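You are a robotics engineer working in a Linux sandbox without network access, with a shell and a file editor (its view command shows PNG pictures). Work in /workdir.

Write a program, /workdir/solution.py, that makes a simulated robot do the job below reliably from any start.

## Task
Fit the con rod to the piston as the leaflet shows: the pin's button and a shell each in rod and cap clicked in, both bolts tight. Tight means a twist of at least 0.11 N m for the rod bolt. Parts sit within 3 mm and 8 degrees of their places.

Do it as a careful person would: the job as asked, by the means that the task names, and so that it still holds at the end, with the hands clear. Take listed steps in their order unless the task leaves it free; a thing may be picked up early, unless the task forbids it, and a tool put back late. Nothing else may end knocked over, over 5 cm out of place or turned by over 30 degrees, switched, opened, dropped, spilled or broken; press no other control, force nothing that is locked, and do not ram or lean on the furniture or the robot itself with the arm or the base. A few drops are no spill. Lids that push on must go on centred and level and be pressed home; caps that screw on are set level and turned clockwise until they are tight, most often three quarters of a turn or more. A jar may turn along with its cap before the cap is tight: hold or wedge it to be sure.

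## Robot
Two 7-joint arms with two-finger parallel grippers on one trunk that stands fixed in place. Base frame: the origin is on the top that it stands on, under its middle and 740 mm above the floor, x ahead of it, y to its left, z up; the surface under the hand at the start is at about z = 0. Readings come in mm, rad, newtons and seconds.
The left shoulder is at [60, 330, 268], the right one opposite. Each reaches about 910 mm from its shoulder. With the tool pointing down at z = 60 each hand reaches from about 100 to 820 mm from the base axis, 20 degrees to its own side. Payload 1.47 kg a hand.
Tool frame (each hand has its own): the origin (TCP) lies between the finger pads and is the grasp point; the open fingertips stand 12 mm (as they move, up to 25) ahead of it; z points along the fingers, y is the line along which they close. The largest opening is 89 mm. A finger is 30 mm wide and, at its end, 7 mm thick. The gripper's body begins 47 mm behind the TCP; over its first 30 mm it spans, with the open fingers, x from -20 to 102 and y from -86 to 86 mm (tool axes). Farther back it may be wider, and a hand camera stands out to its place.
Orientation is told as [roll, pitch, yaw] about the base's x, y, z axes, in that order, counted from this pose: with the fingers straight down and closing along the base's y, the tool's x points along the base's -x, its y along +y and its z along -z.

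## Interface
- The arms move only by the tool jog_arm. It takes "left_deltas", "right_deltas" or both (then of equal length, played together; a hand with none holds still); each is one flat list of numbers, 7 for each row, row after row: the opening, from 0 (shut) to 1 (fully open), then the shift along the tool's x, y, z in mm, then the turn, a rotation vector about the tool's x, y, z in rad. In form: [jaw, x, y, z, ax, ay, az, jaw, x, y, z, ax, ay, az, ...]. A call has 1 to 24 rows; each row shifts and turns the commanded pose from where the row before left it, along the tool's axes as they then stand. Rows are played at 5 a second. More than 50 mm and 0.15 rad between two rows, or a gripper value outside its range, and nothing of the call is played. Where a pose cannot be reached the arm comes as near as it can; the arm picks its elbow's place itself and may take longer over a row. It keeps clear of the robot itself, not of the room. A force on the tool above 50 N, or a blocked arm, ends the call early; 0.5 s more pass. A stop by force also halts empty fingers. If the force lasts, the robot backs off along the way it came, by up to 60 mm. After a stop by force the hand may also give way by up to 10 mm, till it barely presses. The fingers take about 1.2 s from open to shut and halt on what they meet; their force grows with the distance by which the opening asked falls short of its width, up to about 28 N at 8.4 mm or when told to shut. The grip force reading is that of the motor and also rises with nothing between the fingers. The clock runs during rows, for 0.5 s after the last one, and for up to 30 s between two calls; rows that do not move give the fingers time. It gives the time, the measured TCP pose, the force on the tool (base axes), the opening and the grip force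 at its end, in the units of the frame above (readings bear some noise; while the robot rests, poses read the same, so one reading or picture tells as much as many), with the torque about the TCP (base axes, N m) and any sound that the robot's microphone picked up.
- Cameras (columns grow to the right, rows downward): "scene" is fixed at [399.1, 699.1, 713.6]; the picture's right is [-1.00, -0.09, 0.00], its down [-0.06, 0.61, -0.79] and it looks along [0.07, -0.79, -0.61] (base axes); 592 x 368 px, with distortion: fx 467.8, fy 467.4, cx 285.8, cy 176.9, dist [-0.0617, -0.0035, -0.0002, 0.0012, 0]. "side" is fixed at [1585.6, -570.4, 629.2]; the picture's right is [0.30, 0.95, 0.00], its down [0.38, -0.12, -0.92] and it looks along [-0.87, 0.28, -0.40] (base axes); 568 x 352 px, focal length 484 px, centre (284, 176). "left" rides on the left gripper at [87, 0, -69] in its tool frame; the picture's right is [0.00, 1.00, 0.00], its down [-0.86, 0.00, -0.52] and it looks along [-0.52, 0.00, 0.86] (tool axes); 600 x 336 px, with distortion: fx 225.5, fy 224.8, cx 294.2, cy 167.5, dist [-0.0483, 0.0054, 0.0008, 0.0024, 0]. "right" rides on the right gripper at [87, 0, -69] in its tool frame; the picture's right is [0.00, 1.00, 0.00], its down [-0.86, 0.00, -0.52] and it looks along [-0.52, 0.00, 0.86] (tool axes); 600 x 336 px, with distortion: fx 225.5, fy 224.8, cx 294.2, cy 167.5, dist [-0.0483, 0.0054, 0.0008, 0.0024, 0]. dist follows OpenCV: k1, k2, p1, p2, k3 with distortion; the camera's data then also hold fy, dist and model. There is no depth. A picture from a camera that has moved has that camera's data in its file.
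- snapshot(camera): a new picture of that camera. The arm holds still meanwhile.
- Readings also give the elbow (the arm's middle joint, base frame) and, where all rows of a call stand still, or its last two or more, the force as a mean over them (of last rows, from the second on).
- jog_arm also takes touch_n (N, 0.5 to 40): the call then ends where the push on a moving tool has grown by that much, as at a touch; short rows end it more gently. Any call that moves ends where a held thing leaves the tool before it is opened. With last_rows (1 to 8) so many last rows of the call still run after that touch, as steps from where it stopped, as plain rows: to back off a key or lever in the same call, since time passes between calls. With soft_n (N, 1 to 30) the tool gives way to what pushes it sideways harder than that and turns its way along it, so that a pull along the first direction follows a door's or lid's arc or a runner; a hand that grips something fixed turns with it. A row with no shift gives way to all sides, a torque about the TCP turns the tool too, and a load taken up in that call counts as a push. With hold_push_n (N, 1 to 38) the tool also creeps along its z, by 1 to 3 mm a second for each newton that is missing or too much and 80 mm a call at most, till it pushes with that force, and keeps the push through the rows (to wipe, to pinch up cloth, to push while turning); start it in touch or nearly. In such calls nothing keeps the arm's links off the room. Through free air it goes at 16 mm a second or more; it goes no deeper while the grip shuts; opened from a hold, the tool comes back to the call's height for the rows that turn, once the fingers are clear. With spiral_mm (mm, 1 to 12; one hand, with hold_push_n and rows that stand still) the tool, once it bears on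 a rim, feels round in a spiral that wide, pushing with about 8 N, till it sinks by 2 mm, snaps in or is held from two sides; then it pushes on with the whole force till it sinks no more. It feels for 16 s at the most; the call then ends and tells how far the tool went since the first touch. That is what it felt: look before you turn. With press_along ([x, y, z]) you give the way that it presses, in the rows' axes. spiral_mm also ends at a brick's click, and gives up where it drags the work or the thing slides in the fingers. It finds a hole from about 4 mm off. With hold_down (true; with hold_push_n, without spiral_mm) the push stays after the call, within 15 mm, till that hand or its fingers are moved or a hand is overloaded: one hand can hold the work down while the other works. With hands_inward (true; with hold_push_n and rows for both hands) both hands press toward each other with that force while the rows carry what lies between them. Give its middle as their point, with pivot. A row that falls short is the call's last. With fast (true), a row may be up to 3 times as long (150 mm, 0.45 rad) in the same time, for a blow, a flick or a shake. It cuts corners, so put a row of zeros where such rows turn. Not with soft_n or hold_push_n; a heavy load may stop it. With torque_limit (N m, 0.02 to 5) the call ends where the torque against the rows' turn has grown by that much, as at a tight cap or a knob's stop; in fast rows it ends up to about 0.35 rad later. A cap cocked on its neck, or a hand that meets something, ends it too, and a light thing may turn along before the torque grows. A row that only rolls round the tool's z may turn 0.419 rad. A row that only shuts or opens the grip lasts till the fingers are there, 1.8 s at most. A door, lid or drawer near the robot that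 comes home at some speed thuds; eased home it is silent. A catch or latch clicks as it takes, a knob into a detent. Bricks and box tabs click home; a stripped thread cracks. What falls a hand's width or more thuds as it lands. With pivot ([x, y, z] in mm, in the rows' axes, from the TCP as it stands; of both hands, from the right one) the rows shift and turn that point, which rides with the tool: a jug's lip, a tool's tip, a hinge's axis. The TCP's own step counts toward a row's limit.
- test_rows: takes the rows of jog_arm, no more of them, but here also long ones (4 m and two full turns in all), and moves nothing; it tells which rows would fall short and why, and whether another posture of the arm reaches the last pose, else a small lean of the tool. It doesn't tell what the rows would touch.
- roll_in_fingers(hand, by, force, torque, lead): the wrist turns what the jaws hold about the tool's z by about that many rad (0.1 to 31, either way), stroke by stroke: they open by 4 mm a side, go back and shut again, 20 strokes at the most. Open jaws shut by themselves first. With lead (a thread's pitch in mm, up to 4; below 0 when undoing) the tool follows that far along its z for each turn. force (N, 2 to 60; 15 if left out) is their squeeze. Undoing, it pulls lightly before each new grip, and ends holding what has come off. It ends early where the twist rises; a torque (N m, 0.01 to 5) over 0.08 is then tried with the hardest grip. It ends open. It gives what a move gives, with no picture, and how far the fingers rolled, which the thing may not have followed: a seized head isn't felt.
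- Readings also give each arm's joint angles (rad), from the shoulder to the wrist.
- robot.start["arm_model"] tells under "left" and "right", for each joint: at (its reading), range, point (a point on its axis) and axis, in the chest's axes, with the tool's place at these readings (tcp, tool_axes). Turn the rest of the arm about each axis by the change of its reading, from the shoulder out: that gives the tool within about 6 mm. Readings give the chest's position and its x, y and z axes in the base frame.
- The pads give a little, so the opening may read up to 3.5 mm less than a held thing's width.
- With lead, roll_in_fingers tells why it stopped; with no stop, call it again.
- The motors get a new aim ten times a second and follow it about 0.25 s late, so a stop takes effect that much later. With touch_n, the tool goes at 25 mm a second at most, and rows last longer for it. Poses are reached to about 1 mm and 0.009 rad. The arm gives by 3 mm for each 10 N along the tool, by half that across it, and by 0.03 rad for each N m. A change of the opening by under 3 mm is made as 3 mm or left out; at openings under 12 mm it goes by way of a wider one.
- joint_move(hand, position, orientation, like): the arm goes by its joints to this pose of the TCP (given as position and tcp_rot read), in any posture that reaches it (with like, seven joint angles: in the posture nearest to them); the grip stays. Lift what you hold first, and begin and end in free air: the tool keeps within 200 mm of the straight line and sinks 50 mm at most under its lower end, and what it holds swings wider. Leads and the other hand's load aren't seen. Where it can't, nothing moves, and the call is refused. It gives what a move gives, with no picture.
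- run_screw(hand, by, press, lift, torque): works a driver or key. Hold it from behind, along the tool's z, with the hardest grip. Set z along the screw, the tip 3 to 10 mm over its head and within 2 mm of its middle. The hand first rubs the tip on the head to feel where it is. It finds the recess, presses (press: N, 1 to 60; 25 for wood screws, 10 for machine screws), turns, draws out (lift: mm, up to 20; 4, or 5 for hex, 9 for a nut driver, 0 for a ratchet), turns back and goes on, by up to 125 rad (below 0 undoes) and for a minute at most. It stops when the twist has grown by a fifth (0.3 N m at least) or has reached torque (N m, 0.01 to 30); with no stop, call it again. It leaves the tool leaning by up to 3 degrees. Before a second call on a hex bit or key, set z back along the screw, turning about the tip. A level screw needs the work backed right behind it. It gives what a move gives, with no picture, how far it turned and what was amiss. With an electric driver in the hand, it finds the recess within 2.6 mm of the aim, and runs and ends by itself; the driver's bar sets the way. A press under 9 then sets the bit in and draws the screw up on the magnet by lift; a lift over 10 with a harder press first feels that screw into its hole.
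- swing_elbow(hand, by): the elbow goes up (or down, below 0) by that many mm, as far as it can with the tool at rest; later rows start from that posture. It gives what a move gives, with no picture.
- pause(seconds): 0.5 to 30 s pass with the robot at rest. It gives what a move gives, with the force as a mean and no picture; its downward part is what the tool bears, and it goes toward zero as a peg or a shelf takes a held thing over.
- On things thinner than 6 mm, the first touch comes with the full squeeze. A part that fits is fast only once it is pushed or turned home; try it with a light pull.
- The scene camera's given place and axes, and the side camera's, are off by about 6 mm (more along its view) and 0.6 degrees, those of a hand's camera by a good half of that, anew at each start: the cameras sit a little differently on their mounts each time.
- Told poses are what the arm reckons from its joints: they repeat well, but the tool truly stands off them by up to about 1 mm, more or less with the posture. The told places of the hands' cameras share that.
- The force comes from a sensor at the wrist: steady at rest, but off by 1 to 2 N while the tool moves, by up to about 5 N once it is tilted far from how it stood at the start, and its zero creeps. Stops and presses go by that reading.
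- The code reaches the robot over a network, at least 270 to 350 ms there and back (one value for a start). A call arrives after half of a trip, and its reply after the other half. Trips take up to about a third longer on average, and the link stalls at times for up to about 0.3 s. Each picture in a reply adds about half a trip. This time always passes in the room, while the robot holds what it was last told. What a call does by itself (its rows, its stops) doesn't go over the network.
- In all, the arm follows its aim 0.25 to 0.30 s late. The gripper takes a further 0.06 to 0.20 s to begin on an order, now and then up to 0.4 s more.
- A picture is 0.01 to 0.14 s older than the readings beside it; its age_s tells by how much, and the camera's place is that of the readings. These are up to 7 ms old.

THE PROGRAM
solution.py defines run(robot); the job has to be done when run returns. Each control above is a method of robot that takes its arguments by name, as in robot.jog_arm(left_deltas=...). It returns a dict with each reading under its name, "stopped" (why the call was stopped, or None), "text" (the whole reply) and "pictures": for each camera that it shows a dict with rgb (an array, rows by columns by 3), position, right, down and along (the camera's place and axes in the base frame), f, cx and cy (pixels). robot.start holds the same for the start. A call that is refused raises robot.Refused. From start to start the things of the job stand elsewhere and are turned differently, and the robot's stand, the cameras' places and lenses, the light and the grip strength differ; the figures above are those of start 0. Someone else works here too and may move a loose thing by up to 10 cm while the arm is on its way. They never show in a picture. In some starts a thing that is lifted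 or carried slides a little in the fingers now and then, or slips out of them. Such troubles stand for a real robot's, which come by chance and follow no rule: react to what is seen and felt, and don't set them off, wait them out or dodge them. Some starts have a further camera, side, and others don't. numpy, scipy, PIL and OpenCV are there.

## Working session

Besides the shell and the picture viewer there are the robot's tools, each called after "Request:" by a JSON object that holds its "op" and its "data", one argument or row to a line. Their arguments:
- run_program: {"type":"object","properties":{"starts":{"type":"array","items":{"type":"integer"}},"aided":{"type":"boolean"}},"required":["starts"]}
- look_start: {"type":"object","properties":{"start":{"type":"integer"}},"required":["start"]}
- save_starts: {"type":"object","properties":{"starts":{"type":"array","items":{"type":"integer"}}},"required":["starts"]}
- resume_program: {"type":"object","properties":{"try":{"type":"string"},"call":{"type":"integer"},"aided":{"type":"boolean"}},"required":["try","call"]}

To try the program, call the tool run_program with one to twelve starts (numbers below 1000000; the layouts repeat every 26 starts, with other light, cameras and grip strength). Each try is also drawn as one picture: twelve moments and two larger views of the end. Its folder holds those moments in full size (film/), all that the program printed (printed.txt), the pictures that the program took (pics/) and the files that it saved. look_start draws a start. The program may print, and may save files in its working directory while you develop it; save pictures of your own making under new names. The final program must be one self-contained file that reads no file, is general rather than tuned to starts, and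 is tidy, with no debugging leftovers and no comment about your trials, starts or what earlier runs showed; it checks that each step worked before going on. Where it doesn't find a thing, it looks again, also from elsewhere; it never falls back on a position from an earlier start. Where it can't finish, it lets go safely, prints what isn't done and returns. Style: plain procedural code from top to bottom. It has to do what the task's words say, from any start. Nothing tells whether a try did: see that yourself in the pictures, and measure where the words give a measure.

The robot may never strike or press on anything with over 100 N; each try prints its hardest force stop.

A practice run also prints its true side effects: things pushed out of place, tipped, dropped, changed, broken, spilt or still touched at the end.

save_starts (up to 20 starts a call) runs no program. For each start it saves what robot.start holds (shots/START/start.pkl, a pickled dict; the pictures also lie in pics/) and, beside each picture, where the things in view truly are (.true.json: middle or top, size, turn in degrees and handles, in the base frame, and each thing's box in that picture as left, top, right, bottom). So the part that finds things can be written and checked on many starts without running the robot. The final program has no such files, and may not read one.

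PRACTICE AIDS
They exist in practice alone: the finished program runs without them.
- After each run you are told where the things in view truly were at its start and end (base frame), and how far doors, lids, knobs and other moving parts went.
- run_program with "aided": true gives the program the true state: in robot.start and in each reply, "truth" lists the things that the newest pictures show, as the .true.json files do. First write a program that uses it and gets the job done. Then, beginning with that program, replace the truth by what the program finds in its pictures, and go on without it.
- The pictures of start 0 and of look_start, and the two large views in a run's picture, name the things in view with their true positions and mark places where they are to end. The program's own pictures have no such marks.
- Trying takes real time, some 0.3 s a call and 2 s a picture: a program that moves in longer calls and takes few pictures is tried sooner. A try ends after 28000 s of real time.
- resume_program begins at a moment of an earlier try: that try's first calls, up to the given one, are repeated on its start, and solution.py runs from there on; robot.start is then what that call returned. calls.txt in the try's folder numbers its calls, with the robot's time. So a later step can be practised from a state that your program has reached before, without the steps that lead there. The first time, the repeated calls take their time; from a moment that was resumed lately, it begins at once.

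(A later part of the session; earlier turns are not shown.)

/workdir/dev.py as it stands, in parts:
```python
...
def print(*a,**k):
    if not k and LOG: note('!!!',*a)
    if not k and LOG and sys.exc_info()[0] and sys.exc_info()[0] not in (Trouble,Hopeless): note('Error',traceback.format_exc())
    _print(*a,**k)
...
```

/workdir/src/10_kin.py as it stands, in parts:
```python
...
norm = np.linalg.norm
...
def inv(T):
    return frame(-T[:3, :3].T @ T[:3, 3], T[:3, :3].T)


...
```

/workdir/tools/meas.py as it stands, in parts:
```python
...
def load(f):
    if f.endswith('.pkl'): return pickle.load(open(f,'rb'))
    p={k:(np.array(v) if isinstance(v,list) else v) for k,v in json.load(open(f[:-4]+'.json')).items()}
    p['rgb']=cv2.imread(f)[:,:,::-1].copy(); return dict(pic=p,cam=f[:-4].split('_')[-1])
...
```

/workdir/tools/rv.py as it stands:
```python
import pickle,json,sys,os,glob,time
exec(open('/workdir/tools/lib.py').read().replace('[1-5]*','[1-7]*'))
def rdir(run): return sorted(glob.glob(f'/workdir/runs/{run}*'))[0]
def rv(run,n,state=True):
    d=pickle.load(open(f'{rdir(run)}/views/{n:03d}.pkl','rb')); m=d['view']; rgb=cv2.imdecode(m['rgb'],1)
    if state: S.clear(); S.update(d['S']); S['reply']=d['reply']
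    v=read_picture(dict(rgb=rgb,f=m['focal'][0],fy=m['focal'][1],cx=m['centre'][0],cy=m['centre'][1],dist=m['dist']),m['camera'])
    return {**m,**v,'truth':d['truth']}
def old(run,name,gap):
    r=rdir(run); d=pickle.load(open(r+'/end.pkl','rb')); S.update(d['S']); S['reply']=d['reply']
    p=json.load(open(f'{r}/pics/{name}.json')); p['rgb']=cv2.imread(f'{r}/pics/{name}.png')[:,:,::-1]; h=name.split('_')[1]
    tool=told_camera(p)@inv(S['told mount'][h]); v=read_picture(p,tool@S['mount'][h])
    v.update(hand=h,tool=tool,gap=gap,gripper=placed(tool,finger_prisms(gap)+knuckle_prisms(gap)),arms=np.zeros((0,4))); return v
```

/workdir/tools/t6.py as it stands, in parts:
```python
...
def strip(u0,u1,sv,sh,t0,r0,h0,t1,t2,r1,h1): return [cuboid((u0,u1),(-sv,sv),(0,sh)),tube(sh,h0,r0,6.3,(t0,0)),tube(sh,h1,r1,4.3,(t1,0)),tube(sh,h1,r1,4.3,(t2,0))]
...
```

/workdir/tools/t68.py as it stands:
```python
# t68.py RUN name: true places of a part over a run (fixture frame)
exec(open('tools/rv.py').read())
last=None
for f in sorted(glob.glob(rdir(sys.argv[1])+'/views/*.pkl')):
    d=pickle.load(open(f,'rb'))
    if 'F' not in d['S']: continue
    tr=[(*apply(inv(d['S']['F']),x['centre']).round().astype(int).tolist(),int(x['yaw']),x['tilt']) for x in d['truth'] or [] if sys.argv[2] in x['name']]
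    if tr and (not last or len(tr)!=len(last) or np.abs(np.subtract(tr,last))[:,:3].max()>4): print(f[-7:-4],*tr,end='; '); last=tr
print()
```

```bash
cd /workdir && cat src/30_motion.py src/45_shapes.py; cat tools/lg.sh tools/res.py; ls runs | tail -30
```

```text
# ----------------------------------------------------------------------------------------------
# Moving the arms
# ----------------------------------------------------------------------------------------------
FULL_GAP = 89.0
RANDOM = np.random.default_rng(0)


class Trouble(Exception):
    """A step did not work and has to be looked at again."""


class Hopeless(Exception):
    """A step cannot be done."""


def pose(hand):
    return frame(reading(hand, "position"), Rotation.from_euler("xyz", reading(hand, "tcp_rot")).as_matrix() @ DOWN)


def force(hand):
    return np.array(reading(hand, "contact_force"))


def call(name, **given):
    S["reply"] = getattr(S["robot"], name)(**given)
    S["heard"] += [line for line in S["reply"]["text"].splitlines() if line.startswith("heard")]
    for hand, held in list(S["held"].items()):
        if reading(hand, "finger_gap") < held["width"] - 7:
            del S["held"][hand]
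            S["aim"][hand] = pose(hand)
            lose(held["kind"], apply(pose(hand) @ held["part"], MIDDLE[held["kind"]]))
            rest(1.0)
            raise Trouble(f"the {held['kind']} has left the fingers")
    return S["reply"]


def lose(kind, place):
    """Notes that a part has to be looked for around a place, lying any way."""
    S["dropped"].add(kind)
    note_place(kind, place)


def note_place(kind, place):
    """Keeps the places at which parts of a kind have been, the latest first."""
    S["places"][kind] = [place] + [old for old in S["places"].get(kind, []) if norm((old - place)[:2]) > 60]


def rest(seconds=0.5):
    call("pause", seconds=seconds)


def commanded(hand):
    """The pose that the hand was last told, or the measured one if a stop has changed that."""
    aim, now = S["aim"][hand], pose(hand)
    off, askew = gap_between(aim, now)
    return frame(aim[:3, 3] if off < 1.0 else now[:3, 3], aim[:3, :3] if askew < 0.011 else now[:3, :3])


def rows_between(hand, A, B, step, twist=0.12):
    distance, angle = gap_between(A, B)
    count = max(1, int(np.ceil(max(distance / step, angle / twist))))
    stations = [blend(A, B, s) for s in np.linspace(0, 1, count + 1)]
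    steps = [inv(a) @ b for a, b in zip(stations, stations[1:])]
    return [np.r_[S["jaw"][hand], D[:3, 3], rotvec(D[:3, :3])] for D in steps]


def play(hand, rows, **options):
    """Plays rows and tells why they stopped, or None."""
    for first in range(0, len(rows), 24):
        stopped = call("jog_arm", **{hand + "_deltas": np.ravel(rows[first:first + 24]).tolist()}, **options)["stopped"]
        if stopped:
            S["aim"][hand] = pose(hand)
            return stopped.split(";")[0]
    return None


def line(hand, *poses, step=20.0, **options):
    """Leads the tool straight through the poses and tells why it stopped, or None."""
    path = [commanded(hand), *poses]
    S["aim"][hand] = poses[-1]
    return play(hand, [row for A, B in zip(path, path[1:]) for row in rows_between(hand, A, B, step)], **options)


def glide(hand, *poses, step=20.0, **options):
    """A straight move through free air, which has to arrive."""
    stopped = line(hand, *poses, step=step, **options)
    if not stopped and gap_between(pose(hand), poses[-1])[0] > 1.5:
        stopped = line(hand, poses[-1], step=step, **options)
    if stopped or gap_between(pose(hand), poses[-1])[0] > 4:
        raise Trouble(f"the {hand} hand did not arrive ({stopped})")


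def settle(hand, T, point=(0, 0, 0)):
    """Trims the hand's place until a point that rides on it stands where the pose T puts it."""
    for _ in range(2):
        error = apply(T, point) - apply(pose(hand), point)
        if not 0.35 < norm(error) < 4:
            return
        play(hand, [np.r_[S["jaw"][hand], error @ T[:3, :3], 0, 0, 0]])


def set_gap(hand, gap):
    """Drives the fingers to an opening and gives the opening that they came to."""
    S["jaw"][hand] = float(np.clip(gap / FULL_GAP, 0, 1))
    play(hand, [np.r_[S["jaw"][hand], np.zeros(6)]] * 2)
    return reading(hand, "finger_gap")


def dense(poses, step, twist):
    found = [poses[0]]
    for A, B in zip(poses, poses[1:]):
        distance, angle = gap_between(A, B)
        count = max(1, int(np.ceil(max(distance / step, angle / twist))))
        found += [blend(A, B, s) for s in np.linspace(0, 1, count + 1)[1:]]
    return found


def travel(q, goal):
    """A measure of the joints' way from postures to a goal."""
    return np.abs(q - goal) @ [1, 1, 1, 1, 0.7, 0.8, 0.3]


def course(hand, poses, start=None, other=None, toward=None):
    """Costs and postures at the first pose from which the arm can lead the tool through all of them, best first.

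    Ways with a part in the hand count most: the way here if it has one, or the way on toward a posture.
    From a given start, the arm may use up some of its margins."""
    other = S["parked"][OTHER[hand]] if other is None else other
    first = q = postures(hand, poses[0], 72) if start is None else start[None]
    cost = np.zeros(len(q))
    for T in dense(poses, 45, 0.25):
        if not len(q):
            break
        q, arrived = follow(hand, q, T)
        room, free = arm_room(hand, q, other), joint_room(q)
        strain = (2 * np.maximum(1 - room / 40, 0) ** 2 + 2 * np.maximum(1 - room / 14, 0) ** 2 + 2 * np.maximum(1 - free / 0.45, 0) ** 2
                  + 3 * np.maximum(1.0 - q[:, 3], 0) + 3 * np.maximum(0.35 - np.abs(np.sin(q[:, 5])), 0)
                  + np.maximum(480 - links(hand, q)[1][3][:, 2], 0) / 120 + np.maximum(np.abs(q[:, [0, 2]]) - 1.6, 0).sum(axis=1))
        good = arrived & (room > 0) & (free > 0.1) if start is None else arrived & (room > -12) & (free > 0.02)
        first, q, cost = first[good], q[good], np.maximum(cost, strain)[good]
    cost += (0.15 if hand in S["held"] else 0.04) * travel(first, joints(hand)) + (0 if toward is None else 0.15 * travel(first, toward))
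    cost += max((SHOULDER[hand][1] - poses[0][1, 3]) / SHOULDER[hand][1] - 1, 0)
    order = np.argsort(cost)
    return cost[order], first[order]


def joint_path(hand, goal, leeway, margin):
    """Joint vectors that lead from where the arm stands to the goal with a margin of room round it, or None.

    The tool rises by no more than the leeway above the higher end, and keeps well over the bench if that is small.
    The elbow stays high, since the robot takes another posture than the one asked if that is low."""
    other, balls = whole_arm(OTHER[hand]), tool_balls(hand)

    def rooms(q):
        Rs, ps = links(hand, q)
        poses = np.tile(np.eye(4), (len(q), 1, 1))
        poses[:, :3, :3], poses[:, :3, 3] = Rs[6], ps[6]
        room, height = tool_room(poses, balls, other=other)
        ease = np.minimum(100 * joint_room(q), (ps[3][:, 2] - 300) / 8)
        return np.c_[arm_room(hand, q, other), ease, allowed_room(poses, balls) + 12], np.minimum(room, height - S["unknown height"]), ps[6]

    ends = np.array([joints(hand), goal])
    arm_ends, tool_ends, places = rooms(ends)
    edge = min(apply(inv(S["F"]), places)[:, 1].min() - 25, -100 - leeway / 2)

    def reach(a, b):
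        """The share of the way from a to b that is free."""
        shares = np.linspace(0, 1, int(np.abs(b - a).max() / 0.035) + 2)
        q = a + shares[:, None] * (b - a)
        arm, tool, place = rooms(q)
        away = np.abs(q[:, None] - ends)[..., None]
        least = np.minimum(arm_ends + 100 * away[:, :, :4].max(axis=2), np.maximum(arm_ends, 0) + 15 * away.max(axis=2))
        bad = np.any(arm < np.minimum(least.min(axis=1) - 1, margin), axis=1)
        bad |= tool < np.minimum((tool_ends - 2 + 0.2 * cdist(place, places)).min(axis=1), 1.6 * margin)
        bad |= (place[:, 2] > places[:, 2].max() + leeway) | (apply(inv(S["F"]), place)[:, 1] < edge)
        return shares[max(bad.argmax() - 3, 0)] if bad.any() else 1.0

    trees = [[[q]] for q in ends]
    for tree in trees:
        for _ in range(4):
            q = tree[-1][-1]
            raised, arrived = follow(hand, q[None], moved(tool_pose(hand, q), 60 * EZ))
            if arrived[0] and joint_room(raised[0]) > 0.03 and reach(q, raised[0]) == 1:
                tree.append(tree[-1] + [raised[0]])
    path = next((a + b[::-1] for a in trees[0] for b in trees[1] if reach(a[-1], b[-1]) == 1), None)
    for attempt in range(500):
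        if path:
            break
        aim = ends[0] + RANDOM.uniform() * (ends[1] - ends[0]) + RANDOM.normal(size=7) * (0.5 + attempt / 200)
        aim, grown = np.clip(aim, Q_LOW + 0.25, Q_HIGH - 0.25), {}
        for side in (attempt % 2, 1 - attempt % 2):
            branch = min(trees[side], key=lambda b: norm(b[-1] - aim))
            share = reach(branch[-1], aim)
            if share == 0:
                break
            aim = branch[-1] + share * (aim - branch[-1])
            grown[side] = branch + [aim]
            trees[side].append(grown[side])
        if len(grown) == 2 and share == 1:
            path = grown[0] + grown[1][-2::-1]
    short = path and [path[0]]
    while path and len(path) > 1:
        path = path[next(i for i in range(len(path) - 1, 0, -1) if i == 1 or reach(path[0], path[i]) == 1):]
        short.append(path[0])
    return lowered(hand, short, reach) if short and hand in S["held"] else short


def lowered(hand, path, reach):
    """A path with its middle brought down to the level of its lower end where that is free, so that a part is carried low."""
    nodes = [path[0]]
    for a, b in zip(path, path[1:]):
        nodes += list(np.linspace(a, b, int(gap_between(tool_pose(hand, a), tool_pose(hand, b))[0] / 170) + 2)[1:])
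    level = min(tool_pose(hand, q)[2, 3] for q in (path[0], path[-1]))
    for i in list(range(1, len(nodes) - 1)) * 5:
        T = tool_pose(hand, nodes[i])
        q, arrived = follow(hand, nodes[i][None], moved(T, -40 * EZ))
        if T[2, 3] > level + 25 and arrived[0] and reach(nodes[i - 1], q[0]) == 1 and reach(q[0], nodes[i + 1]) == 1:
            nodes[i] = q[0]
    return nodes


def euler(T):
    R = T[:3, :3] @ DOWN
    yaw = np.arctan2(R[1, 0], R[0, 0])
    R = rot(-yaw * EZ) @ R
    return [float(a) for a in (np.arctan2(-R[1, 2], R[1, 1]), np.arctan2(-R[2, 0], R[0, 0]), yaw)]


def joint_move(hand, q):
    S["aim"][hand] = T = tool_pose(hand, q)
    return call("joint_move", hand=hand, position=T[:3, 3].tolist(), orientation=euler(T), like=(q * MIRROR[hand]).tolist())["stopped"]


def swing(hand, a, b):
    """One straight stretch in joint space, in pieces that the robot takes as they are. An arm that is stopped backs off."""
    if np.max(np.abs(b - a) * [1, 1, 1, 1, 1, 1, 0.5]) < 0.7:
        try:
            stopped = joint_move(hand, b)
            if stopped:
                S["bumps"] += "force" in stopped or "blocked" in stopped
                joint_move(hand, a)
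                raise (Trouble if S["bumps"] < 3 else Hopeless)(f"the {hand} arm was stopped on its way")
            return norm(np.subtract(*arm_balls(hand, np.array([joints(hand), b]))[0]), axis=1).max() < 50 and np.abs(joints(hand) - b).max() < 0.6
        except S["robot"].Refused:
            if np.abs(b - a).max() < 0.12:
                return False
    return swing(hand, a, (a + b) / 2) and swing(hand, (a + b) / 2, b)


def back_out(hand):
    """Moves a hand that finds no way on by a short straight step to where it has more room."""
    here, balls, found = pose(hand), tool_balls(hand), []
    for way in (EZ, -here[:3, 2], EX, -EX, EY, -EY):
        poses = dense([here, moved(here, 50 * way)], 10, 0.1)
        room, cost = np.minimum(*tool_room(poses, balls)), course(hand, [here, poses[-1]], joints(hand))[0]
        if len(cost) and room.min() > min(room[0] - 2, 5):
            found.append((cost[0] - min(room[-1], 60) / 20 - way[2], poses[-1]))
    if found:
        line(hand, min(found, key=lambda entry: entry[0])[1], step=5, touch_n=6)


def go(hand, choices):
    """Takes the arm through free air to the first of these postures that it finds a way to."""
    for leeway, margin in ((130, 22), (260, 22), (2000, 22), (2000, 11))[0 if hand in S["held"] else 2:]:
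        for goal in choices[:12:3]:
            path = joint_path(hand, goal, leeway, margin)
            if path and all(swing(hand, a, b) for a, b in zip(path, path[1:]) if np.abs(b - a).max() > 0.004):
                return
    back_out(hand)
    raise Trouble(f"the {hand} arm found no way")


def arm_cover(hand, q):
    """Balls that cover an arm and its open gripper in a posture."""
    centres, R, p = arm_balls(hand, q[None])
    tool = np.array([(0, s * 45, -25, 50) for s in (-1, 1)] + [(0, 0, -110, 65), (90, 0, -83, 28)], float)
    return np.concatenate([np.c_[centres[0], ARM_BALLS[:, 4]], np.c_[tool[:, :3] @ R[0].T + p[0], tool[:, 3]]])


def choose_parking():
    """For each arm a posture in which it keeps out of the other's way."""
    S["parked"] = {hand: arm_cover(hand, joints(hand))[:2] for hand in HANDS}
    S["parking"] = {}
    busy = np.array([S["F"][:2, 3], (300, 0)])
    for hand in HANDS:
        found = []
        for angle in rad(np.arange(-150, 151, 30)):
            T = frame(SHOULDER[hand] + 260 * heading(angle) + 170 * EZ, rot(angle * EZ) @ DOWN)
            if tool_room([T], gripper_balls(FULL_GAP))[0][0] > 30:
                cost, q = course(hand, [T])
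                found += [(c + 4 * np.exp(-cdist(arm_cover(hand, p)[5:, :2], busy) / 250).mean(axis=0).sum(), p) for c, p in zip(cost[:8], q)]
        S["parking"][hand] = np.array([p for _, p in sorted(found, key=lambda entry: entry[0])])
    S["parked"] = {hand: arm_cover(hand, S["parking"][hand][0]) for hand in HANDS}


def park(hand):
    if np.abs(joints(hand) - S["parking"][hand][0]).max() > 0.3:
        go(hand, S["parking"][hand])


def take_up(option):
    """Brings a hand to the first pose of an option, with the other arm out of the way."""
    hand = option["hand"]
    if OTHER[hand] not in S["held"]:
        park(OTHER[hand])
    if "straight" in option:
        glide(hand, *option["straight"], step=8, touch_n=8)
    else:
        go(hand, option["postures"])
    return hand


# ----------------------------------------------------------------------------------------------
# The things of the job. Rod, cap and shells have their origin in the middle of the big end, with
# x through the bolts and z as they stand when fitted; round parts have z along their axis.
# The fixture's x runs through its posts and its y along the piston's bore, the way the pin goes in.
# ----------------------------------------------------------------------------------------------
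BORE_HEIGHT, SPLIT_HEIGHT, BOLT_SPAN, CAP_HEIGHT = 54.0, 194.0, 34.0, 34.0
SIDES = (-1, 1)
HALF_TURN, UPSIDE_DOWN = turn(EZ, np.pi), turn(EX, np.pi)
ON_SIDE = turn(EX, np.pi / 2)


def half_ring(outer, inner, half_width, side):
    return prism(ALONG_Y, -half_width, half_width, np.r_[arc(outer, 0, 180 * side, step=10), arc(inner, 180 * side, 0, step=10)])


def finger_prisms(gap):
    y, z = gap / 2, tip(gap)
    return [part for s in SIDES for part in (cuboid((-14.6, 14.6), (s * y, s * (y + 2)), (z - 38.1, z - 0.8)),
                                             cuboid((-16.1, 16.1), (s * (y + 2), s * (y + 6.9)), (z - 38.3, z)),
                                             cuboid((-7.9, 7.9), (s * (y + 6.9), s * (y + 14)), (z - 58, z - 11.2)))]


def knuckle_prisms(gap):
    y, z = gap / 2 + 11, tip(gap) - 48
    return [prism(ALONG_X, -16, 16, [(s * (y - 12), z + 4), (s * (y - 5), z + 10), (s * (y + 7), z + 10), (s * (y + 50), z - 25),
                                     (s * 50, -75), (0, -75), (0, -45)]) for s in SIDES]


def fixture_prisms():
    found = [cuboid((-95.2, 95.2), (-56.3, 56.3), (0, 9.7)), tube(9.7, 21.6, 50, 42.5)]
    for s in SIDES:
        found += [tube(9.7, 11.8, 7.9, 0, (s * 82, t * 43)) for t in SIDES]
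        found += [cuboid((s * 56.8, s * 70.7), (-15.8, 15.8), (9.7, 170.6)), cuboid((s * 29.6, s * 56.8), (-15.8, 15.8), (163.1, 170.6)),
                  cuboid((s * 46.9, s * 72), (-16, 16), (170.6, 184.6))]
        found += [cuboid((s * 34, s * 42.8), (t * 12.6, t * 16), (170.6, 184.6)) for t in SIDES]
    return found


def piston_prisms():
    bosses = [prism(ALONG_Y, s * 13, s * 33.3, circle(18, (0, BORE_HEIGHT)), circle(12.6, (0, BORE_HEIGHT))) for s in SIDES]
    skirts = [prism(np.eye(4), 34, 78, np.r_[arc(42, a - 50, a + 50, step=10), arc(38, a + 50, a - 50, step=10)]) for a in (0, 180)]
    return [tube(12, 34, 42), *bosses, *skirts, prism(ALONG_Y, -41, -33.3, circle(12, (0, BORE_HEIGHT)))]


def rod_prisms():
    found = [half_ring(32.5, 25.4, 12, -1), prism(ALONG_Y, -11, 11, circle(17.5, (0, -140)), circle(12.6, (0, -140))),
             prism(ALONG_Y, -3, 3, [(-11.2, -30), (11.2, -30), (6.1, -125), (-6.1, -125)])]
    for s in SIDES:
        found += [tube(-22, -6, 8.3, 4, (s * BOLT_SPAN, 0)), tube(-6, 0, 8.3, 6.6, (s * BOLT_SPAN, 0)),
                  prism(ALONG_Y, -7, 7, [(s * 15.5, -28), (s * 11.2, -28), (s * 6.1, -128), (s * 10.4, -128)])]
    return found


def cap_prisms():
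    return [half_ring(32.5, 25.4, 12, 1)] + [tube(low, high, 8.3, bore, (s * BOLT_SPAN, 0))
                                             for s in SIDES for low, high, bore in ((0, 10, 6.7), (10, CAP_HEIGHT, 4.3))]


def leaflet_prisms():
    board = prism(ALONG_X, -210, 210, [(-96, 0), (-94, 0), (96, 264), (94, 265)])
    return [board, cuboid((-210, 210), (-96, 96), (0, 2)), prism(ALONG_X, -110, 110, [(-94, 0), (96, 0), (96, 264)])]


SHELL = [half_ring(25.1, 22.5, 11, -1)]
PRISMS = {"fixture": fixture_prisms(), "piston": piston_prisms(), "rod": rod_prisms(), "cap": cap_prisms(),
          "lined cap": cap_prisms() + placed(UPSIDE_DOWN, SHELL), "copper shell": SHELL, "bright shell": SHELL,
          "pin": [tube(-31.3, 31.3, 11.9, 6.3)], "button": [tube(0, 12, 5.5), tube(12, 20, 11.9)], "dowel": [tube(-8, 8, 6, 4)],
          "bolt": [tube(-47.7, 0, 3.8), tube(0, 2, 8.2), tube(2, 13.8, 7.6)], "leaflet": leaflet_prisms()}
SHAPES = {kind: shape(prisms, {"fixture": 2.0, "leaflet": 6.0}.get(kind, 0.8)) for kind, prisms in PRISMS.items()}

# How each part can lie on the bench: its pose, the turn about the vertical after which it looks the same (0 if round),
# and how much less likely that is than the way it is laid out.
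SHELL_RESTS = [(shift(z=25.1), 180, 0), (shift(z=11) @ ON_SIDE, 360, 1), (UPSIDE_DOWN, 180, 1)]
CAP_RESTS = [(shift(z=CAP_HEIGHT) @ UPSIDE_DOWN, 180, 0), (shift(z=12) @ ON_SIDE, 360, 1), (np.eye(4), 180, 1)]
RESTS = {"rod": [(shift(z=12) @ ON_SIDE @ shift(z=79), 360, 0)],
         "pin": [(shift(z=26) @ ON_SIDE, 180, 0), (shift(z=12) @ ON_SIDE, 180, 0), (shift(z=31.5), 0, 1)],
         "button": [(np.eye(4), 0, 0), (shift(z=20) @ UPSIDE_DOWN, 0, 0.3), (shift(z=9.5) @ turn(EX, rad(57)) @ shift(z=-10), 360, 0.3),
                    (shift(z=12) @ ON_SIDE @ shift(z=-12), 360, 1)],
         "dowel": [(shift(z=8), 0, 0), (shift(z=6) @ ON_SIDE, 180, 1)],
         "copper shell": SHELL_RESTS, "bright shell": SHELL_RESTS, "cap": CAP_RESTS, "lined cap": CAP_RESTS,
         "bolt": [(shift(z=6.4) @ turn(EX, rad(85)) @ shift(z=17), 360, 0)]}
MIDDLE = {kind: (SHAPES[kind]["edges"][:, 0].min(axis=0) + SHAPES[kind]["edges"][:, 0].max(axis=0)) / 2 for kind in RESTS}
# How red each part looks and how bright beside the mat, as logarithms.
TINTS = {"rod": (0, -0.3), "cap": (0, -0.4), "lined cap": (0, -0.25), "pin": (0, 0.15), "button": (0, 0.4), "dowel": (-0.12, -0.45),
         "copper shell": (0.38, -0.3), "bright shell": (0, 0.05), "bolt": (-0.1, -0.8)}
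# lg.sh RUN [from step] [to step]: the notes of a log without the plain moves
f=$(ls -d /workdir/runs/$1* | head -1)/log.txt
awk -v a="${2:-0}" -v b="${3:-99}" '/^===== [0-9]/{s=$2+0;on=(s>=a&&s<=b)} on||(a<0)' $f | grep -E "#|=====|!!!|stopped|heard|went since|Error|roll${X:+|$X}" | grep -v -E "# (review|take${N:+|$N})|REFUSED" | sed -E 's/stopped in row/row/; s/right hand: |left hand: //; s/ pis:.*\] \[/ [/; s/jog_a //; s/ +/ /g; s/\. / /g' | cut -c1-${W:-150}
# res.py RUN: troubles and last step of each try
import glob,sys,re
for f in sorted(glob.glob(f'/workdir/runs/{sys.argv[1]}*/log.txt')):
    L=open(f).read().split('\n'); o=[]
    for l in L:
        if 'leant' in l or 'thud' in l or 'TEST DROP' in l: o.append('@'+l.split()[0]+' '+(re.search(r'(the \w+ \w+ leant[^\]]*|thud|TEST DROP)',l) or [l[-60:]])[0])
    print(f.split('/')[-2],L[-2],o)
037_start21
037_start23
038_start13
038_start2
038_start21
038_start7
039_start105
039_start118
039_start119
039_start120
039_start121
039_start122
039_start124
039_start126
039_start128
039_start129
040_start0
040_start10
040_start12
040_start3
040_start4
040_start6
040_start8
040_start9
041_start14
041_start17
041_start2
041_start3
041_start8
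041_start9
```

```bash
cd /workdir && cat tools/t65.py; python3 tools/t65.py 2>/dev/null | tail -45 | cut -c1-200; cat > tools/t70.py <<'E'
# for steps 3, 7, 8: was a snap heard, how many presses
import glob,re,collections
C=collections.Counter()
for f in sorted(glob.glob('/workdir/runs/0[2-9]*/log.txt')):
    t=open(f).read()
    for m in re.finditer(r'===== (3|7|8) the (pin|shell)(.*?)(?=\n=====)',t,re.S):
        b=m[3]; ps=re.findall(r'# press [a-z ]+ (-?[\d.]+)',b); h=re.findall(r'heard[^\]]*',b)
        sn=[x for x in h if 'snap' in x or 'click' in x]
        C[m[1],len(sn),len(ps)]+=1
        if ps and (len(sn)!=1 or len(ps)>1): print(f.split('/')[-2],m[1],ps,[x[:50] for x in h])
print(sorted(C.items()))
E
python3 tools/t70.py
```

```text
import glob,re
n=0;picks=0
for f in sorted(glob.glob('/workdir/runs/03[1-9]*/log.txt'))+sorted(glob.glob('/workdir/runs/04*/log.txt')):
    L=open(f).read().split('\n')
    if 'STRESS=0.' in open(f.replace('log.txt','solution.py')).read()[-40:]: continue
    o=[]; since=0; picks+=sum('# take' in l for l in L)
    for i,l in enumerate(L):
        if re.match(r'\d+ jog_a \w \w: 2 ',l): grip=i
        if 'has left the fingers' in l:
            j=max(k for k in range(i) if re.match(r'\d+ (joint|jog_a)',L[k])); w=L[j].split()
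            back=sum(bool(re.match(r'\d+ (joint|jog_a)',x)) for x in L[grip:j])
            o.append('%s %s+%d z%s'%(l.split(': the ')[1].split(' has')[0],w[1],back,re.search(r'\[\s*\S+\s+\S+\s+(\d+)',L[j])[1]))
    n+=1; print(f.split('/')[-2][:3]+'_'+f.split('start')[-1][:-8],'OK' if any('is fitted to' in l for l in L) else 'FAIL',o,end=' | ') if o else 0
print(n,picks)
031_5 OK ['copper shell joint+2 z316', 'bolt joint+3 z205', 'bolt joint+2 z175'] | 031_7 FAIL ['dowel jog_a+1 z71'] | 033_15 FAIL ['rod jog_a+1 z82'] | 033_18 FAIL ['pin joint+3 z126'] | 033_19 FAIL [
040_start0 7 ['-0.2', '0.1', '-0.0'] ['heard: thud']
041_start3 8 ['-0.6', '-0.8', '-0.6'] []
[(('3', 0, 0), 2), (('3', 1, 1), 23), (('7', 0, 3), 1), (('7', 1, 1), 21), (('8', 0, 0), 1), (('8', 0, 3), 1), (('8', 1, 1), 20)]
```

```bash
cd /workdir && python3 tools/t65.py 2>/dev/null | tr '|' '\n'; W=130 sh tools/lg.sh 041_start3 8 8 | head -40; W=130 sh tools/lg.sh 041_start8 2 2 | head -50
```

```text
031_5 OK ['copper shell joint+2 z316', 'bolt joint+3 z205', 'bolt joint+2 z175'] 
 031_7 FAIL ['dowel jog_a+1 z71'] 
 033_15 FAIL ['rod jog_a+1 z82'] 
 033_18 FAIL ['pin joint+3 z126'] 
 033_19 FAIL ['pin joint+4 z143'] 
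 033_21 FAIL ['rod joint+2 z105'] 
 033_23 FAIL ['rod joint+4 z230'] 
 037_13 OK ['pin joint+2 z119', 'bright shell jog_a+1 z95'] 
 037_19 OK ['lined cap joint+3 z120', 'bolt joint+2 z100'] 
 039_105 OK ['bright shell joint+2 z110', 'bolt jog_a+1 z77'] 
 039_122 OK ['button joint+2 z133', 'copper shell jog_a+1 z68', 'bolt jog_a+1 z90'] 
 039_128 OK ['rod joint+2 z125'] 
 35 233
===== 8 the shell in the cap call 864 931s
 # identify bright shell 0 0.64 [ 692 -664 12.] [-0 0 -0.2] TRUE [ 0.2 -0.4 1 ] tilt 0/0 [0.81 0.82] 
 # identify bright shell 0 0.64 [ 692 -664 13.] [0.2 0 0.6] TRUE [ 0 -0.4 0.4] tilt 0/0 [0.75 0.77] 
 # examine bright shell [ 0 0 0.1 0.1 0.1 -0.2] TRUE [0.4 0.4 0.7] tilt 0/0 [0.77] 
 # fetch right 0.3 [ 0.31 -0.04 -0.95] 22s
 # insert bright shell [0 0 2.7] 26s
907 r r: 23 touc: 30 [597.8 -597.0 41.3] f [-1.5 -0.3 0.4] g 0.0 row 17 touch 
 # press bright shell -0.6 35s
916 r r: 23 touc: 33 [603.3 -598.5 41.2] f [-1.9 -0.2 3.2] g 0.0 row 17 touch 
 # press bright shell -0.8 6s
925 r r: 23 touc: 36 [606.8 -602.4 41.4] f [-2.7 -0.1 3.2] g 0.0 row 16 the force on the tool passed its limit at 50 N the reading
 # press bright shell -0.6 7s
===== 2 the pin call 163 248s
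 # identify pin 1 0.17 [310 -6 12.] [-0 -0.1 -0.1] TRUE [18 24.6 10.4] tilt 111/90 [0.31 0.31 0.21 0.19] 
!!! the pin: the part is not where it was; trying again
!!! the pin: the part is not where it was; trying again
 # identify pin 0 0.18 [326 17 24.] [0.3 0.2 0 ] TRUE [ 2.4 1.6 -1.8] tilt 111/85 [0.2 0.22 0.17 0.18] 
 # identify pin 0 0.22 [325 16 27.] [-0.1 -1.2 3.3] TRUE [ 2.6 2.7 -5.1] tilt 111/85 [0.22 0.23 0.13 0.15] 
 # examine pin [-0.1 0 -0.2 -0.1 -1.5 -0.2] TRUE [6.2 0.8 3.4] tilt 111/83 [0.19 0.27 0.29 0.28] 
 # fetch right 0.3 [-0.28 -0.28 -0.92] 23s
210 r r: 24 touc: 8 [376.7 12.0 66.9] f [0.1 -0.2 -0.3] g 0.0 row 7 the held thing left the tool; the commanded pose is now the me
!!! the pin: the pin has left the fingers; trying again
 # identify pin 1 0.35 [336 -16 12.] [-0.1 -0.1 -0.2] TRUE [ 0.3 -0.3 0.4] tilt 90/90 [0.55 0.57 0.27 0.3 ] 
 # identify pin 1 0.31 [335 -16 11.] [-0.2 -0.1 -0.2] TRUE [ 0.5 -0.2 0.6] tilt 90/90 [0.53 0.55 0.21 0.23] 
 # examine pin [-0.1 0.1 -0.2 -0.1 0.4 -0.4] TRUE [ 1 -0.2 -1.1] tilt 90/90 [0.56 0.34 0.26 0.16] 
 # fetch right 1.1 [-0.15 -0.15 -0.98] 29s
 # insert pin [ 0 0 21.] 37s
 # refresh [ 0.06 0.07 -0.01] [0.42 0.42] 
255 r r: 10 touc: 8 [444.6 -124.0 61.3] f [0.6 -0.1 1.5] g 0.0 row 3 touch 
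 # press pin 31.4 45s
 # refresh [-0.21 -0.47 -0.03] [0.43 0.43] 
264 r r: 14 touc: 12 [437.9 -120.6 62.6] f [0.5 0.7 0.3] g 0.0 row 9 touch 
 # press pin 29.6 8s
 # refresh [-0.51 -0.11 0.01] [0.44 0.44] 
272 r r: 14 touc: 16 [442.9 -127.8 64.6] f [1.2 0.2 0.6] g 0.0 row 10 touch 
 # press pin 27.9 8s
!!! Stopped: the pin does not go home Not done: the pin the pins button setting the piston as it stood the first dowel the second 
===== end 354s
```

```bash
cd /workdir && awk '$1+0>=228 && $1+0<=274 || /^ # /&&p{print} {p=($1+0>=228&&$1+0<=274)?1:($1+0>0?0:p)}' runs/041_start8/log.txt | cut -c1-170; python3 tools/t68.py 041_start8 "gudgeon pin" | tail -12
```

```text
228 joint r [363.5 -418.2 395.5] f [0.1 -0.4 0.2] g 0.0  dq 0.03
229 joint r [430.5 -313.2 338.6] f [0.3 0.2 0.1] g 0.0  dq 0.03
230 joint r [440.0 -155.1 271.3] f [0.1 0.3 -0.1] g 0.0  dq 0.08
231 joint r [356.1 16.6 198.4] f [0.5 0.1 -0.1] g 0.0  dq 0.05
232 joint r [357.1 15.8 138.1] f [0.8 0.3 0.2] g 0.0  dq 0.01
233 jog_a r r: 2 [356.4 16.0 138.6] f [0.4 0.4 0.1] g 40.0  
234 snapshot right
235 jog_a r r: 4 [357.6 12.8 78.7] f [0.5 0.1 0.0] g 40.0  
236 snapshot right
237 jog_a r r: 1 [357.8 12.5 78.9] f [0.5 0.2 0.0] g 40.0  
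238 jog_a r r: 13 touc: 5 [358.4 12.0 28.0] f [0.3 0.1 0.2] g 40.0  
239 jog_a r r: 2 [358.0 12.2 28.3] f [0.6 0.0 0.7] g 23.2  
240 jog_a r r: 3 [357.9 12.1 56.0] f [0.7 0.4 -1.5] g 23.2  
241 snapshot right
244 jog_a r r: 20 touc: 8 [454.4 -108.3 69.8] f [0.3 -0.1 -0.2] g 0.0 TEST DROP 
245 pause r seco: 1.0 [454.4 -108.3 69.8] f [0.3 0.0 -0.3] g 0.0  
246 jog_a r r: 2 [454.4 -108.3 69.7] f [0.3 0.1 -0.3] g 40.0  
247 jog_a r r: 5 [462.9 -100.0 123.4] f [-0.1 0.0 0.0] g 40.0  
248 jog_a r r: 2 [463.2 -99.9 123.4] f [0.1 -0.1 0.3] g 0.0  
249 joint r [443.4 -124.2 113.8] f [0.2 0.3 0.3] g 0.0  dq 0.01
250 snapshot right
251 jog_a r r: 5 touc: 12 [444.6 -124.0 61.3] f [1.6 0.5 6.3] g 0.0  
252 jog_a r r: 1 touc: 12 [444.8 -123.8 61.0] f [1.8 0.9 11.4] g 0.0  
253 jog_a r r: 1 [444.8 -123.8 61.0] f [3.8 2.0 15.2] g 0.0  
254 jog_a r r: 1 [444.7 -123.9 60.9] f [3.7 3.0 21.4] g 0.0  
255 jog_a r r: 10 touc: 8 [444.6 -124.0 61.3] f [0.6 -0.1 1.5] g 0.0 stopped in row 3 right hand: touch 
256 jog_a r r: 7 [443.0 -124.8 113.1] f [0.2 0.0 -0.2] g 0.0  
257 jog_a r r: 2 [442.9 -124.9 112.9] f [0.4 0.2 0.0] g 0.0  
258 joint r [447.3 -114.0 233.3] f [0.3 0.2 -0.2] g 0.0  dq 0.01
259 joint r [446.8 -113.8 112.9] f [0.5 0.2 -0.5] g 0.0  dq 0.01
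260 snapshot right
261 jog_a r r: 5 touc: 12 [446.3 -114.6 58.7] f [0.6 0.1 -0.5] g 0.0  
262 jog_a r r: 1 [447.4 -114.1 58.9] f [0.2 -0.1 -0.3] g 0.0  
263 jog_a r r: 1 [445.9 -114.2 57.6] f [-0.1 -0.3 0.3] g 0.0  
264 jog_a r r: 14 touc: 12 [437.9 -120.6 62.6] f [0.5 0.7 0.3] g 0.0 stopped in row 9 right hand: touch 
265 jog_a r r: 8 [447.0 -113.7 113.6] f [0.7 0.0 -0.2] g 0.0  
266 jog_a r r: 2 [447.2 -113.7 113.4] f [0.7 0.0 -0.4] g 0.0  
267 joint r [439.4 -127.7 131.9] f [0.6 0.0 -0.1] g 0.0  dq 0.01
268 joint r [449.5 -118.7 174.0] f [0.3 0.2 0.0] g 0.0  dq 0.02
269 joint r [449.0 -118.5 113.0] f [0.0 0.2 -0.2] g 0.0  dq 0.02
270 snapshot right
271 jog_a r r: 5 touc: 12 [448.9 -118.6 58.5] f [0.6 0.0 0.3] g 0.0  
272 jog_a r r: 14 touc: 16 [442.9 -127.8 64.6] f [1.2 0.2 0.6] g 0.0 stopped in row 10 right hand: touch 
273 jog_a r r: 8 [449.0 -118.4 113.0] f [0.6 0.1 -0.1] g 0.0  
274 joint r [449.7 -118.0 173.1] f [0.3 -0.1 0.0] g 0.0  dq 0.00
015 (188, -73, 26, 135, 90); 049 (178, -82, 26, 135, 90); 089 (181, -106, 22, 140, 111); 209 (181, -105, 50, 139, 111); 221 (150, -87, 12, 141, 90); 241 (151, -88, 40, 142, 90); 250 (0, -68, 28, 148, 128); 
```

```bash
cd /workdir && cat > tools/t71.py <<'E'
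# all drops (test or natural): where the hand was (fixture frame), and where the part was seen next by truth
import glob,re,pickle,os,sys,numpy as np
NAMES={'rod':'con rod','pin':'gudgeon pin','button':'pin button','dowel':'ring dowel','copper shell':'copper bearing shell','bright shell':'bright bearing shell','cap':'rod cap','lined cap':'rod cap','bolt':'rod bolt'}
want=sys.argv[1].split(',')
for f in sorted(glob.glob('/workdir/runs/0[3-9]*/log.txt')):
    d=os.path.dirname(f); L=open(f).read().split('\n')
    vs=sorted(int(os.path.basename(x)[:-4]) for x in glob.glob(d+'/views/*.pkl'))
    for i,l in enumerate(L):
        m=re.search(r'the ([a-z ]+) has left the fingers',l.split(': ',1)[-1])
        if not m or m[1] not in want: continue
        j=max(k for k in range(i) if re.match(r'\d+ (joint|jog_a)',L[k])); n=int(L[j].split()[0])
        p=np.array(re.search(r'\[\s*(\S+)\s+(\S+)\s+([-\d.]+)',L[j]).groups(),float); out=None; F=None
        for v in [v for v in vs if v>n][:25]:
            P=pickle.load(open(d+'/views/%03d.pkl'%v,'rb')); F=np.linalg.inv(P['S']['F'])
            ts=[t for t in P['truth'] or [] if t['name']==NAMES[m[1]]]
            ts=[t for t in ts if t['centre'][2]<150]
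            if ts:
                t=min(ts,key=lambda t:np.linalg.norm(np.array(t['centre'][:2])-p[:2])); out=((F@np.r_[t['centre'],1])[:3].round().astype(int).tolist(),t['tilt']); break
        print(d.split('/')[-1].replace('start',''),m[1],'T' if 'TEST' in L[j] else 'N',n,F is not None and (F@np.r_[p,1])[:3].round().astype(int).tolist(),'->',out)
E
python3 tools/t71.py button,pin,dowel,bolt,rod
```

```text
031_5 bolt N 458 [213, -95, 206] -> ([298, -50, 7], 85)
031_5 bolt N 479 [214, -29, 176] -> ([230, -40, 7], 85)
031_7 dowel N 166 [162, -157, 72] -> ([164, -171, 6], 90)
032_14 rod T 66 [-126, 19, 304] -> ([-193, 16, 12], 90)
032_14 pin T 109 [180, -120, 148] -> ([189, -225, 12], 90)
032_14 button T 162 [57, -102, 173] -> ([556, -2368, -728], 90)
032_16 pin T 74 [34, -114, 118] -> ([54, -80, 12], 90)
032_16 button T 191 [250, -143, 91] -> ([238, -185, 10], 180)
032_16 dowel T 302 [-35, 0, 297] -> ([22, 4, 40], 90)
032_17 rod T 85 [0, 109, 335] -> ([-103, 71, 12], 90)
032_17 dowel T 225 [-35, 0, 297] -> ([-43, 196, 6], 90)
032_17 dowel T 305 [113, 182, 312] -> ([153, 252, 6], 90)
032_20 rod T 68 [-109, 7, 249] -> ([-142, 3, 12], 90)
032_20 pin T 120 [387, -111, 219] -> ([342, 24, 12], 90)
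032_20 dowel T 248 [88, -103, 144] -> ([18, -151, 8], 0)
032_20 dowel T 302 [34, 0, 296] -> None
032_22 rod T 75 [-199, -167, 141] -> ([-196, -166, 12], 90)
032_22 button T 182 [473, 253, 331] -> ([457, 323, 10], 180)
032_22 dowel T 277 [190, -204, 144] -> ([190, -204, 8], 0)
032_24 rod T 65 [-253, -73, 141] -> ([-250, -73, 12], 90)
032_24 button T 147 [-74, 239, 261] -> ([-54, 428, 10], 180)
033_15 rod N 85 [-149, -88, 83] -> ([-151, -87, 12], 90)
033_18 pin N 105 [15, -128, 126] -> ([27, -293, -728], 90)
033_19 pin N 227 [437, 18, 144] -> ([320, 76, 12], 90)
033_21 rod N 59 [-286, -111, 105] -> ([-244, -157, 12], 90)
033_23 rod N 72 [-129, 68, 230] -> ([-140, 20, 19], 95)
037_13 pin N 97 [81, -139, 120] -> ([49, -243, 12], 89)
037_19 bolt N 452 [142, 201, 100] -> ([186, 121, 7], 85)
039_105 bolt N 437 [33, -91, 77] -> ([21, -103, 7], 85)
039_122 button N 139 [-83, -115, 134] -> ([-62, -89, 9], 56)
039_122 bolt N 501 [327, -44, 90] -> ([345, -108, 7], 85)
039_128 rod N 75 [-136, -103, 125] -> ([-150, -64, 12], 90)
040_0 rod T 58 [-210, -44, 99] -> ([-203, -45, 12], 90)
040_0 pin T 120 [12, -127, 124] -> ([7, -212, 12], 90)
040_0 dowel T 214 [-146, -40, 289] -> ([-172, -100, 6], 90)
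040_0 dowel T 389 [-195, -87, 96] -> ([-216, -150, 6], 90)
040_10 rod T 59 [-222, 27, 132] -> ([-224, 28, 14], 89)
040_10 button T 161 [6, -79, 120] -> ([-13, -86, 9], 56)
040_10 button N 188 [-15, -78, 84] -> ([-3, -69, 10], 180)
040_10 dowel T 296 [43, 239, 103] -> ([44, 239, 8], 0)
040_10 dowel N 406 [19, 196, 126] -> ([33, 218, 6], 90)
040_10 bolt T 673 [279, -91, 100] -> ([194, -114, 7], 85)
040_10 bolt N 684 [29, -117, 94] -> ([5, -116, 7], 85)
040_10 bolt T 769 [29, -65, 274] -> ([-135, -181, 7], 85)
040_12 rod T 57 [-162, -149, 96] -> ([-157, -152, 12], 90)
040_12 button T 156 [431, 11, 110] -> ([350, 80, 10], 180)
040_12 dowel T 246 [264, -152, 101] -> ([265, -152, 8], 0)
040_12 dowel T 299 [121, -103, 166] -> ([129, -94, 6], 90)
040_12 bolt T 549 [-1, -143, 144] -> ([98, -87, 7], 85)
040_12 bolt N 562 [130, 102, 71] -> ([116, 129, 7], 85)
040_3 rod T 65 [-104, 35, 260] -> ([-114, 66, 12], 90)
040_3 rod N 115 [-7, -88, 282] -> ([80, -185, 12], 90)
040_3 pin T 183 [-1, -110, 120] -> ([-603, -380, -728], 90)
040_4 rod N 106 [1, -109, 167] -> ([-20, -76, 18], 88)
040_4 pin T 284 [104, -140, 137] -> ([112, -229, 12], 90)
040_4 button T 333 [342, -55, 105] -> ([318, -13, 10], 180)
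040_4 bolt T 687 [130, 78, 99] -> ([122, 2, 7], 85)
040_4 bolt T 810 [93, -173, 140] -> ([-77, -199, 7], 85)
040_6 rod N 90 False -> None
040_8 rod T 61 [-93, -46, 314] -> ([-226, 119, 12], 90)
040_8 button T 157 [210, -129, 104] -> ([299, -79, 10], 180)
040_8 dowel T 278 [159, -73, 102] -> ([152, -82, 6], 90)
040_9 rod T 60 [-199, 103, 122] -> ([-175, 69, 12], 90)
040_9 pin T 146 [83, -146, 132] -> ([87, -338, -728], 90)
041_14 rod T 57 [-204, -66, 99] -> ([-202, -80, 12], 90)
041_14 button T 187 [176, -123, 109] -> ([41, -117, 10], 180)
041_14 dowel T 278 [100, -193, 103] -> ([100, -193, 8], 0)
041_14 bolt T 551 [319, -115, 100] -> ([381, -70, 7], 85)
041_14 bolt T 638 [158, -39, 232] -> ([183, 42, 9], 80)
041_17 rod T 61 [-155, 118, 148] -> ([-170, 63, 12], 90)
041_17 pin T 146 [179, -118, 65] -> ([183, -116, 20], 107)
041_17 pin N 172 [190, -149, 65] -> ([182, -113, 21], 108)
041_17 button T 229 [6, -80, 121] -> ([-915, 23, -728], 90)
041_2 pin T 124 [179, -119, 65] -> ([179, -82, 26], 90)
041_2 button T 173 [291, -26, 105] -> ([276, -58, 10], 180)
041_3 rod T 61 [-195, -105, 100] -> ([-191, -103, 12], 90)
041_3 button T 604 [64, -117, 117] -> ([-69, -161, 12], 90)
041_3 dowel T 675 [137, 187, 103] -> ([131, 173, 6], 90)
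041_3 dowel T 773 [296, -50, 170] -> ([369, -86, 6], 90)
041_3 bolt T 1094 [-61, 232, 199] -> ([-176, 107, 7], 85)
041_8 rod T 85 [98, -142, 147] -> ([91, -130, 12], 90)
041_8 pin N 210 [141, -136, 67] -> ([150, -87, 12], 90)
041_9 button T 182 [229, -42, 195] -> ([84, -868, -730], 180)
```

```bash
cd /workdir && grep -c "# turn_round" runs/0*/log.txt | grep -v ":0" | tr '\n' ' '; grep -l "while it was turned" runs/0*/log.txt; cat > tools/t72.py <<'E'
# natural slips: robot time from the grip to the slip
import glob,re,os
for f in sorted(glob.glob('/workdir/runs/0[3-9]*/log.txt')):
    L=open(f).read().split('\n'); C={}
    for l in open(f.replace('log.txt','calls.txt')):
        m=re.match(r'\s*(\d+)\D+([\d.]+)',l)
        if m: C[int(m[1])]=l.strip()[:60]
    for i,l in enumerate(L):
        if 'held thing left' in l and 'TEST' not in l:
            n=int(l.split()[0]); print(f.split('/')[-2],l[:150])
E
head -5 runs/041_start8/calls.txt; python3 tools/t72.py | head -30
```

```text
runs/037_start11/log.txt:2 runs/037_start15/log.txt:1 runs/037_start19/log.txt:2 runs/037_start21/log.txt:2 runs/037_start23/log.txt:2 runs/039_start119/log.txt:2 1 1.2 s jog_arm
2 3.3 s jog_arm
3 3.6 s snapshot
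4 5.7 s jog_arm
5 6.1 s snapshot
031_start5 226 joint r [404.0 -219.0 316.1] f [1.2 -0.4 1.1] g 0.0 stopped right hand: the held thing left the tool; the commanded pose is now the measured one [
031_start5 458 joint r [298.6 34.0 205.8] f [0.0 0.4 0.2] g 0.0 stopped right hand: the held thing left the tool; the commanded pose is now the measured one [hea
031_start5 479 joint l [251.0 -11.6 175.9] f [-0.5 -0.1 -0.3] g 0.0 stopped left hand: the held thing left the tool; the commanded pose is now the measured one [
031_start7 166 jog_a r r: 10 [446.9 -28.6 71.8] f [0.5 -0.2 0.2] g 0.0 stopped in row 4 right hand: the held thing left the tool; the commanded pose is now the m
033_start15 85 jog_a l l: 7 [69.9 149.4 82.5] f [0.3 -0.2 0.4] g 0.0 stopped in row 6 left hand: the held thing left the tool; the commanded pose is now the measu
033_start18 105 joint r [531.6 -153.5 126.2] f [-0.7 0.4 1.7] g 0.0 stopped right hand: the held thing left the tool; the commanded pose is now the measured one d
033_start19 227 joint r [228.2 -487.0 143.6] f [0.3 1.1 -0.2] g 0.0 stopped right hand: the held thing left the tool; the commanded pose is now the measured one [
033_start21 59 joint l [99.0 535.5 105.1] f [-0.5 -0.2 -0.4] g 0.0 stopped left hand: the held thing left the tool; the commanded pose is now the measured one dq 
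033_start23 72 joint l [278.7 479.4 230.0] f [1.8 -5.8 -1.8] g 0.0 stopped left hand: the held thing left the tool; the commanded pose is now the measured one [he
037_start13 97 joint r [422.2 -28.3 119.8] f [-0.4 0.1 0.0] g 0.0 stopped right hand: the held thing left the tool; the commanded pose is now the measured one dq 
037_start13 291 jog_a r r: 7 [452.8 -84.1 95.7] f [-0.3 0.0 -0.2] g 0.0 stopped in row 7 right hand: the held thing left the tool; the commanded pose is now the m
037_start19 363 joint l [319.0 2.0 120.0] f [0.3 0.1 -0.3] g 0.0 stopped left hand: the held thing left the tool; the commanded pose is now the measured one dq 0.
037_start19 452 joint r [410.6 -191.9 100.0] f [0.9 1.9 0.5] g 0.0 stopped right hand: the held thing left the tool; the commanded pose is now the measured one dq
039_start105 260 joint r [620.1 -294.1 110.8] f [-0.5 0.0 0.2] g 0.0 stopped right hand: the held thing left the tool; the commanded pose is now the measured one d
039_start105 437 jog_a r r: 8 [492.7 -166.4 77.2] f [0.0 0.6 0.7] g 0.0 stopped in row 6 right hand: the held thing left the tool; the commanded pose is now the me
039_start122 139 joint r [593.2 -232.6 133.6] f [-1.1 2.7 0.5] g 0.0 stopped right hand: the held thing left the tool; the commanded pose is now the measured one d
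039_start122 306 jog_a r r: 7 [356.4 39.0 68.1] f [-0.9 -0.4 -0.3] g 0.0 stopped in row 5 right hand: the held thing left the tool; the commanded pose is now the m
039_start122 501 jog_a r r: 7 [252.7 7.7 90.0] f [-0.5 -0.1 0.1] g 0.0 stopped in row 7 right hand: the held thing left the tool; the commanded pose is now the mea
039_start128 75 joint r [551.1 -278.3 125.1] f [1.0 -1.0 0.8] g 0.0 stopped right hand: the held thing left the tool; the commanded pose is now the measured one [h
040_start10 188 jog_a r r: 7 [447.5 -138.6 83.7] f [0.2 0.0 1.2] g 0.0 stopped in row 5 right hand: the held thing left the tool; the commanded pose is now the me
040_start10 406 joint r [229.2 -309.2 125.9] f [-0.7 -0.2 1.4] g 0.0 stopped right hand: the held thing left the tool; the commanded pose is now the measured one 
040_start10 684 jog_a r r: 8 [443.4 -80.1 93.8] f [-1.7 -0.6 0.8] g 0.0 stopped in row 8 right hand: the held thing left the tool; the commanded pose is now the m
040_start12 562 jog_a r r: 7 [289.2 -235.2 70.9] f [0.4 -1.4 -0.7] g 0.0 stopped in row 5 right hand: the held thing left the tool; the commanded pose is now the 
040_start3 115 joint r [518.9 -197.3 281.6] f [-0.3 -1.0 -0.1] g 0.0 stopped right hand: the held thing left the tool; the commanded pose is now the measured one
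040_start4 106 jog_a r r: 1 touc: 12 [457.5 -106.5 166.6] f [-0.5 -1.6 -0.9] g 0.0 stopped in row 1 right hand: the held thing left the tool; the commanded pose 
040_start4 108 joint r [457.1 -105.8 167.1] f [-1.2 -0.8 0.0] g 0.0 stopped right hand: the held thing left the tool; the commanded pose is now the measured one Traceback (most recent call last):
  File "/workdir/tools/t72.py", line 10, in <module>
    n=int(l.split()[0]); print(f.split('/')[-2],l[:150])
ValueError: invalid literal for int() with base 10: '!!!'
```

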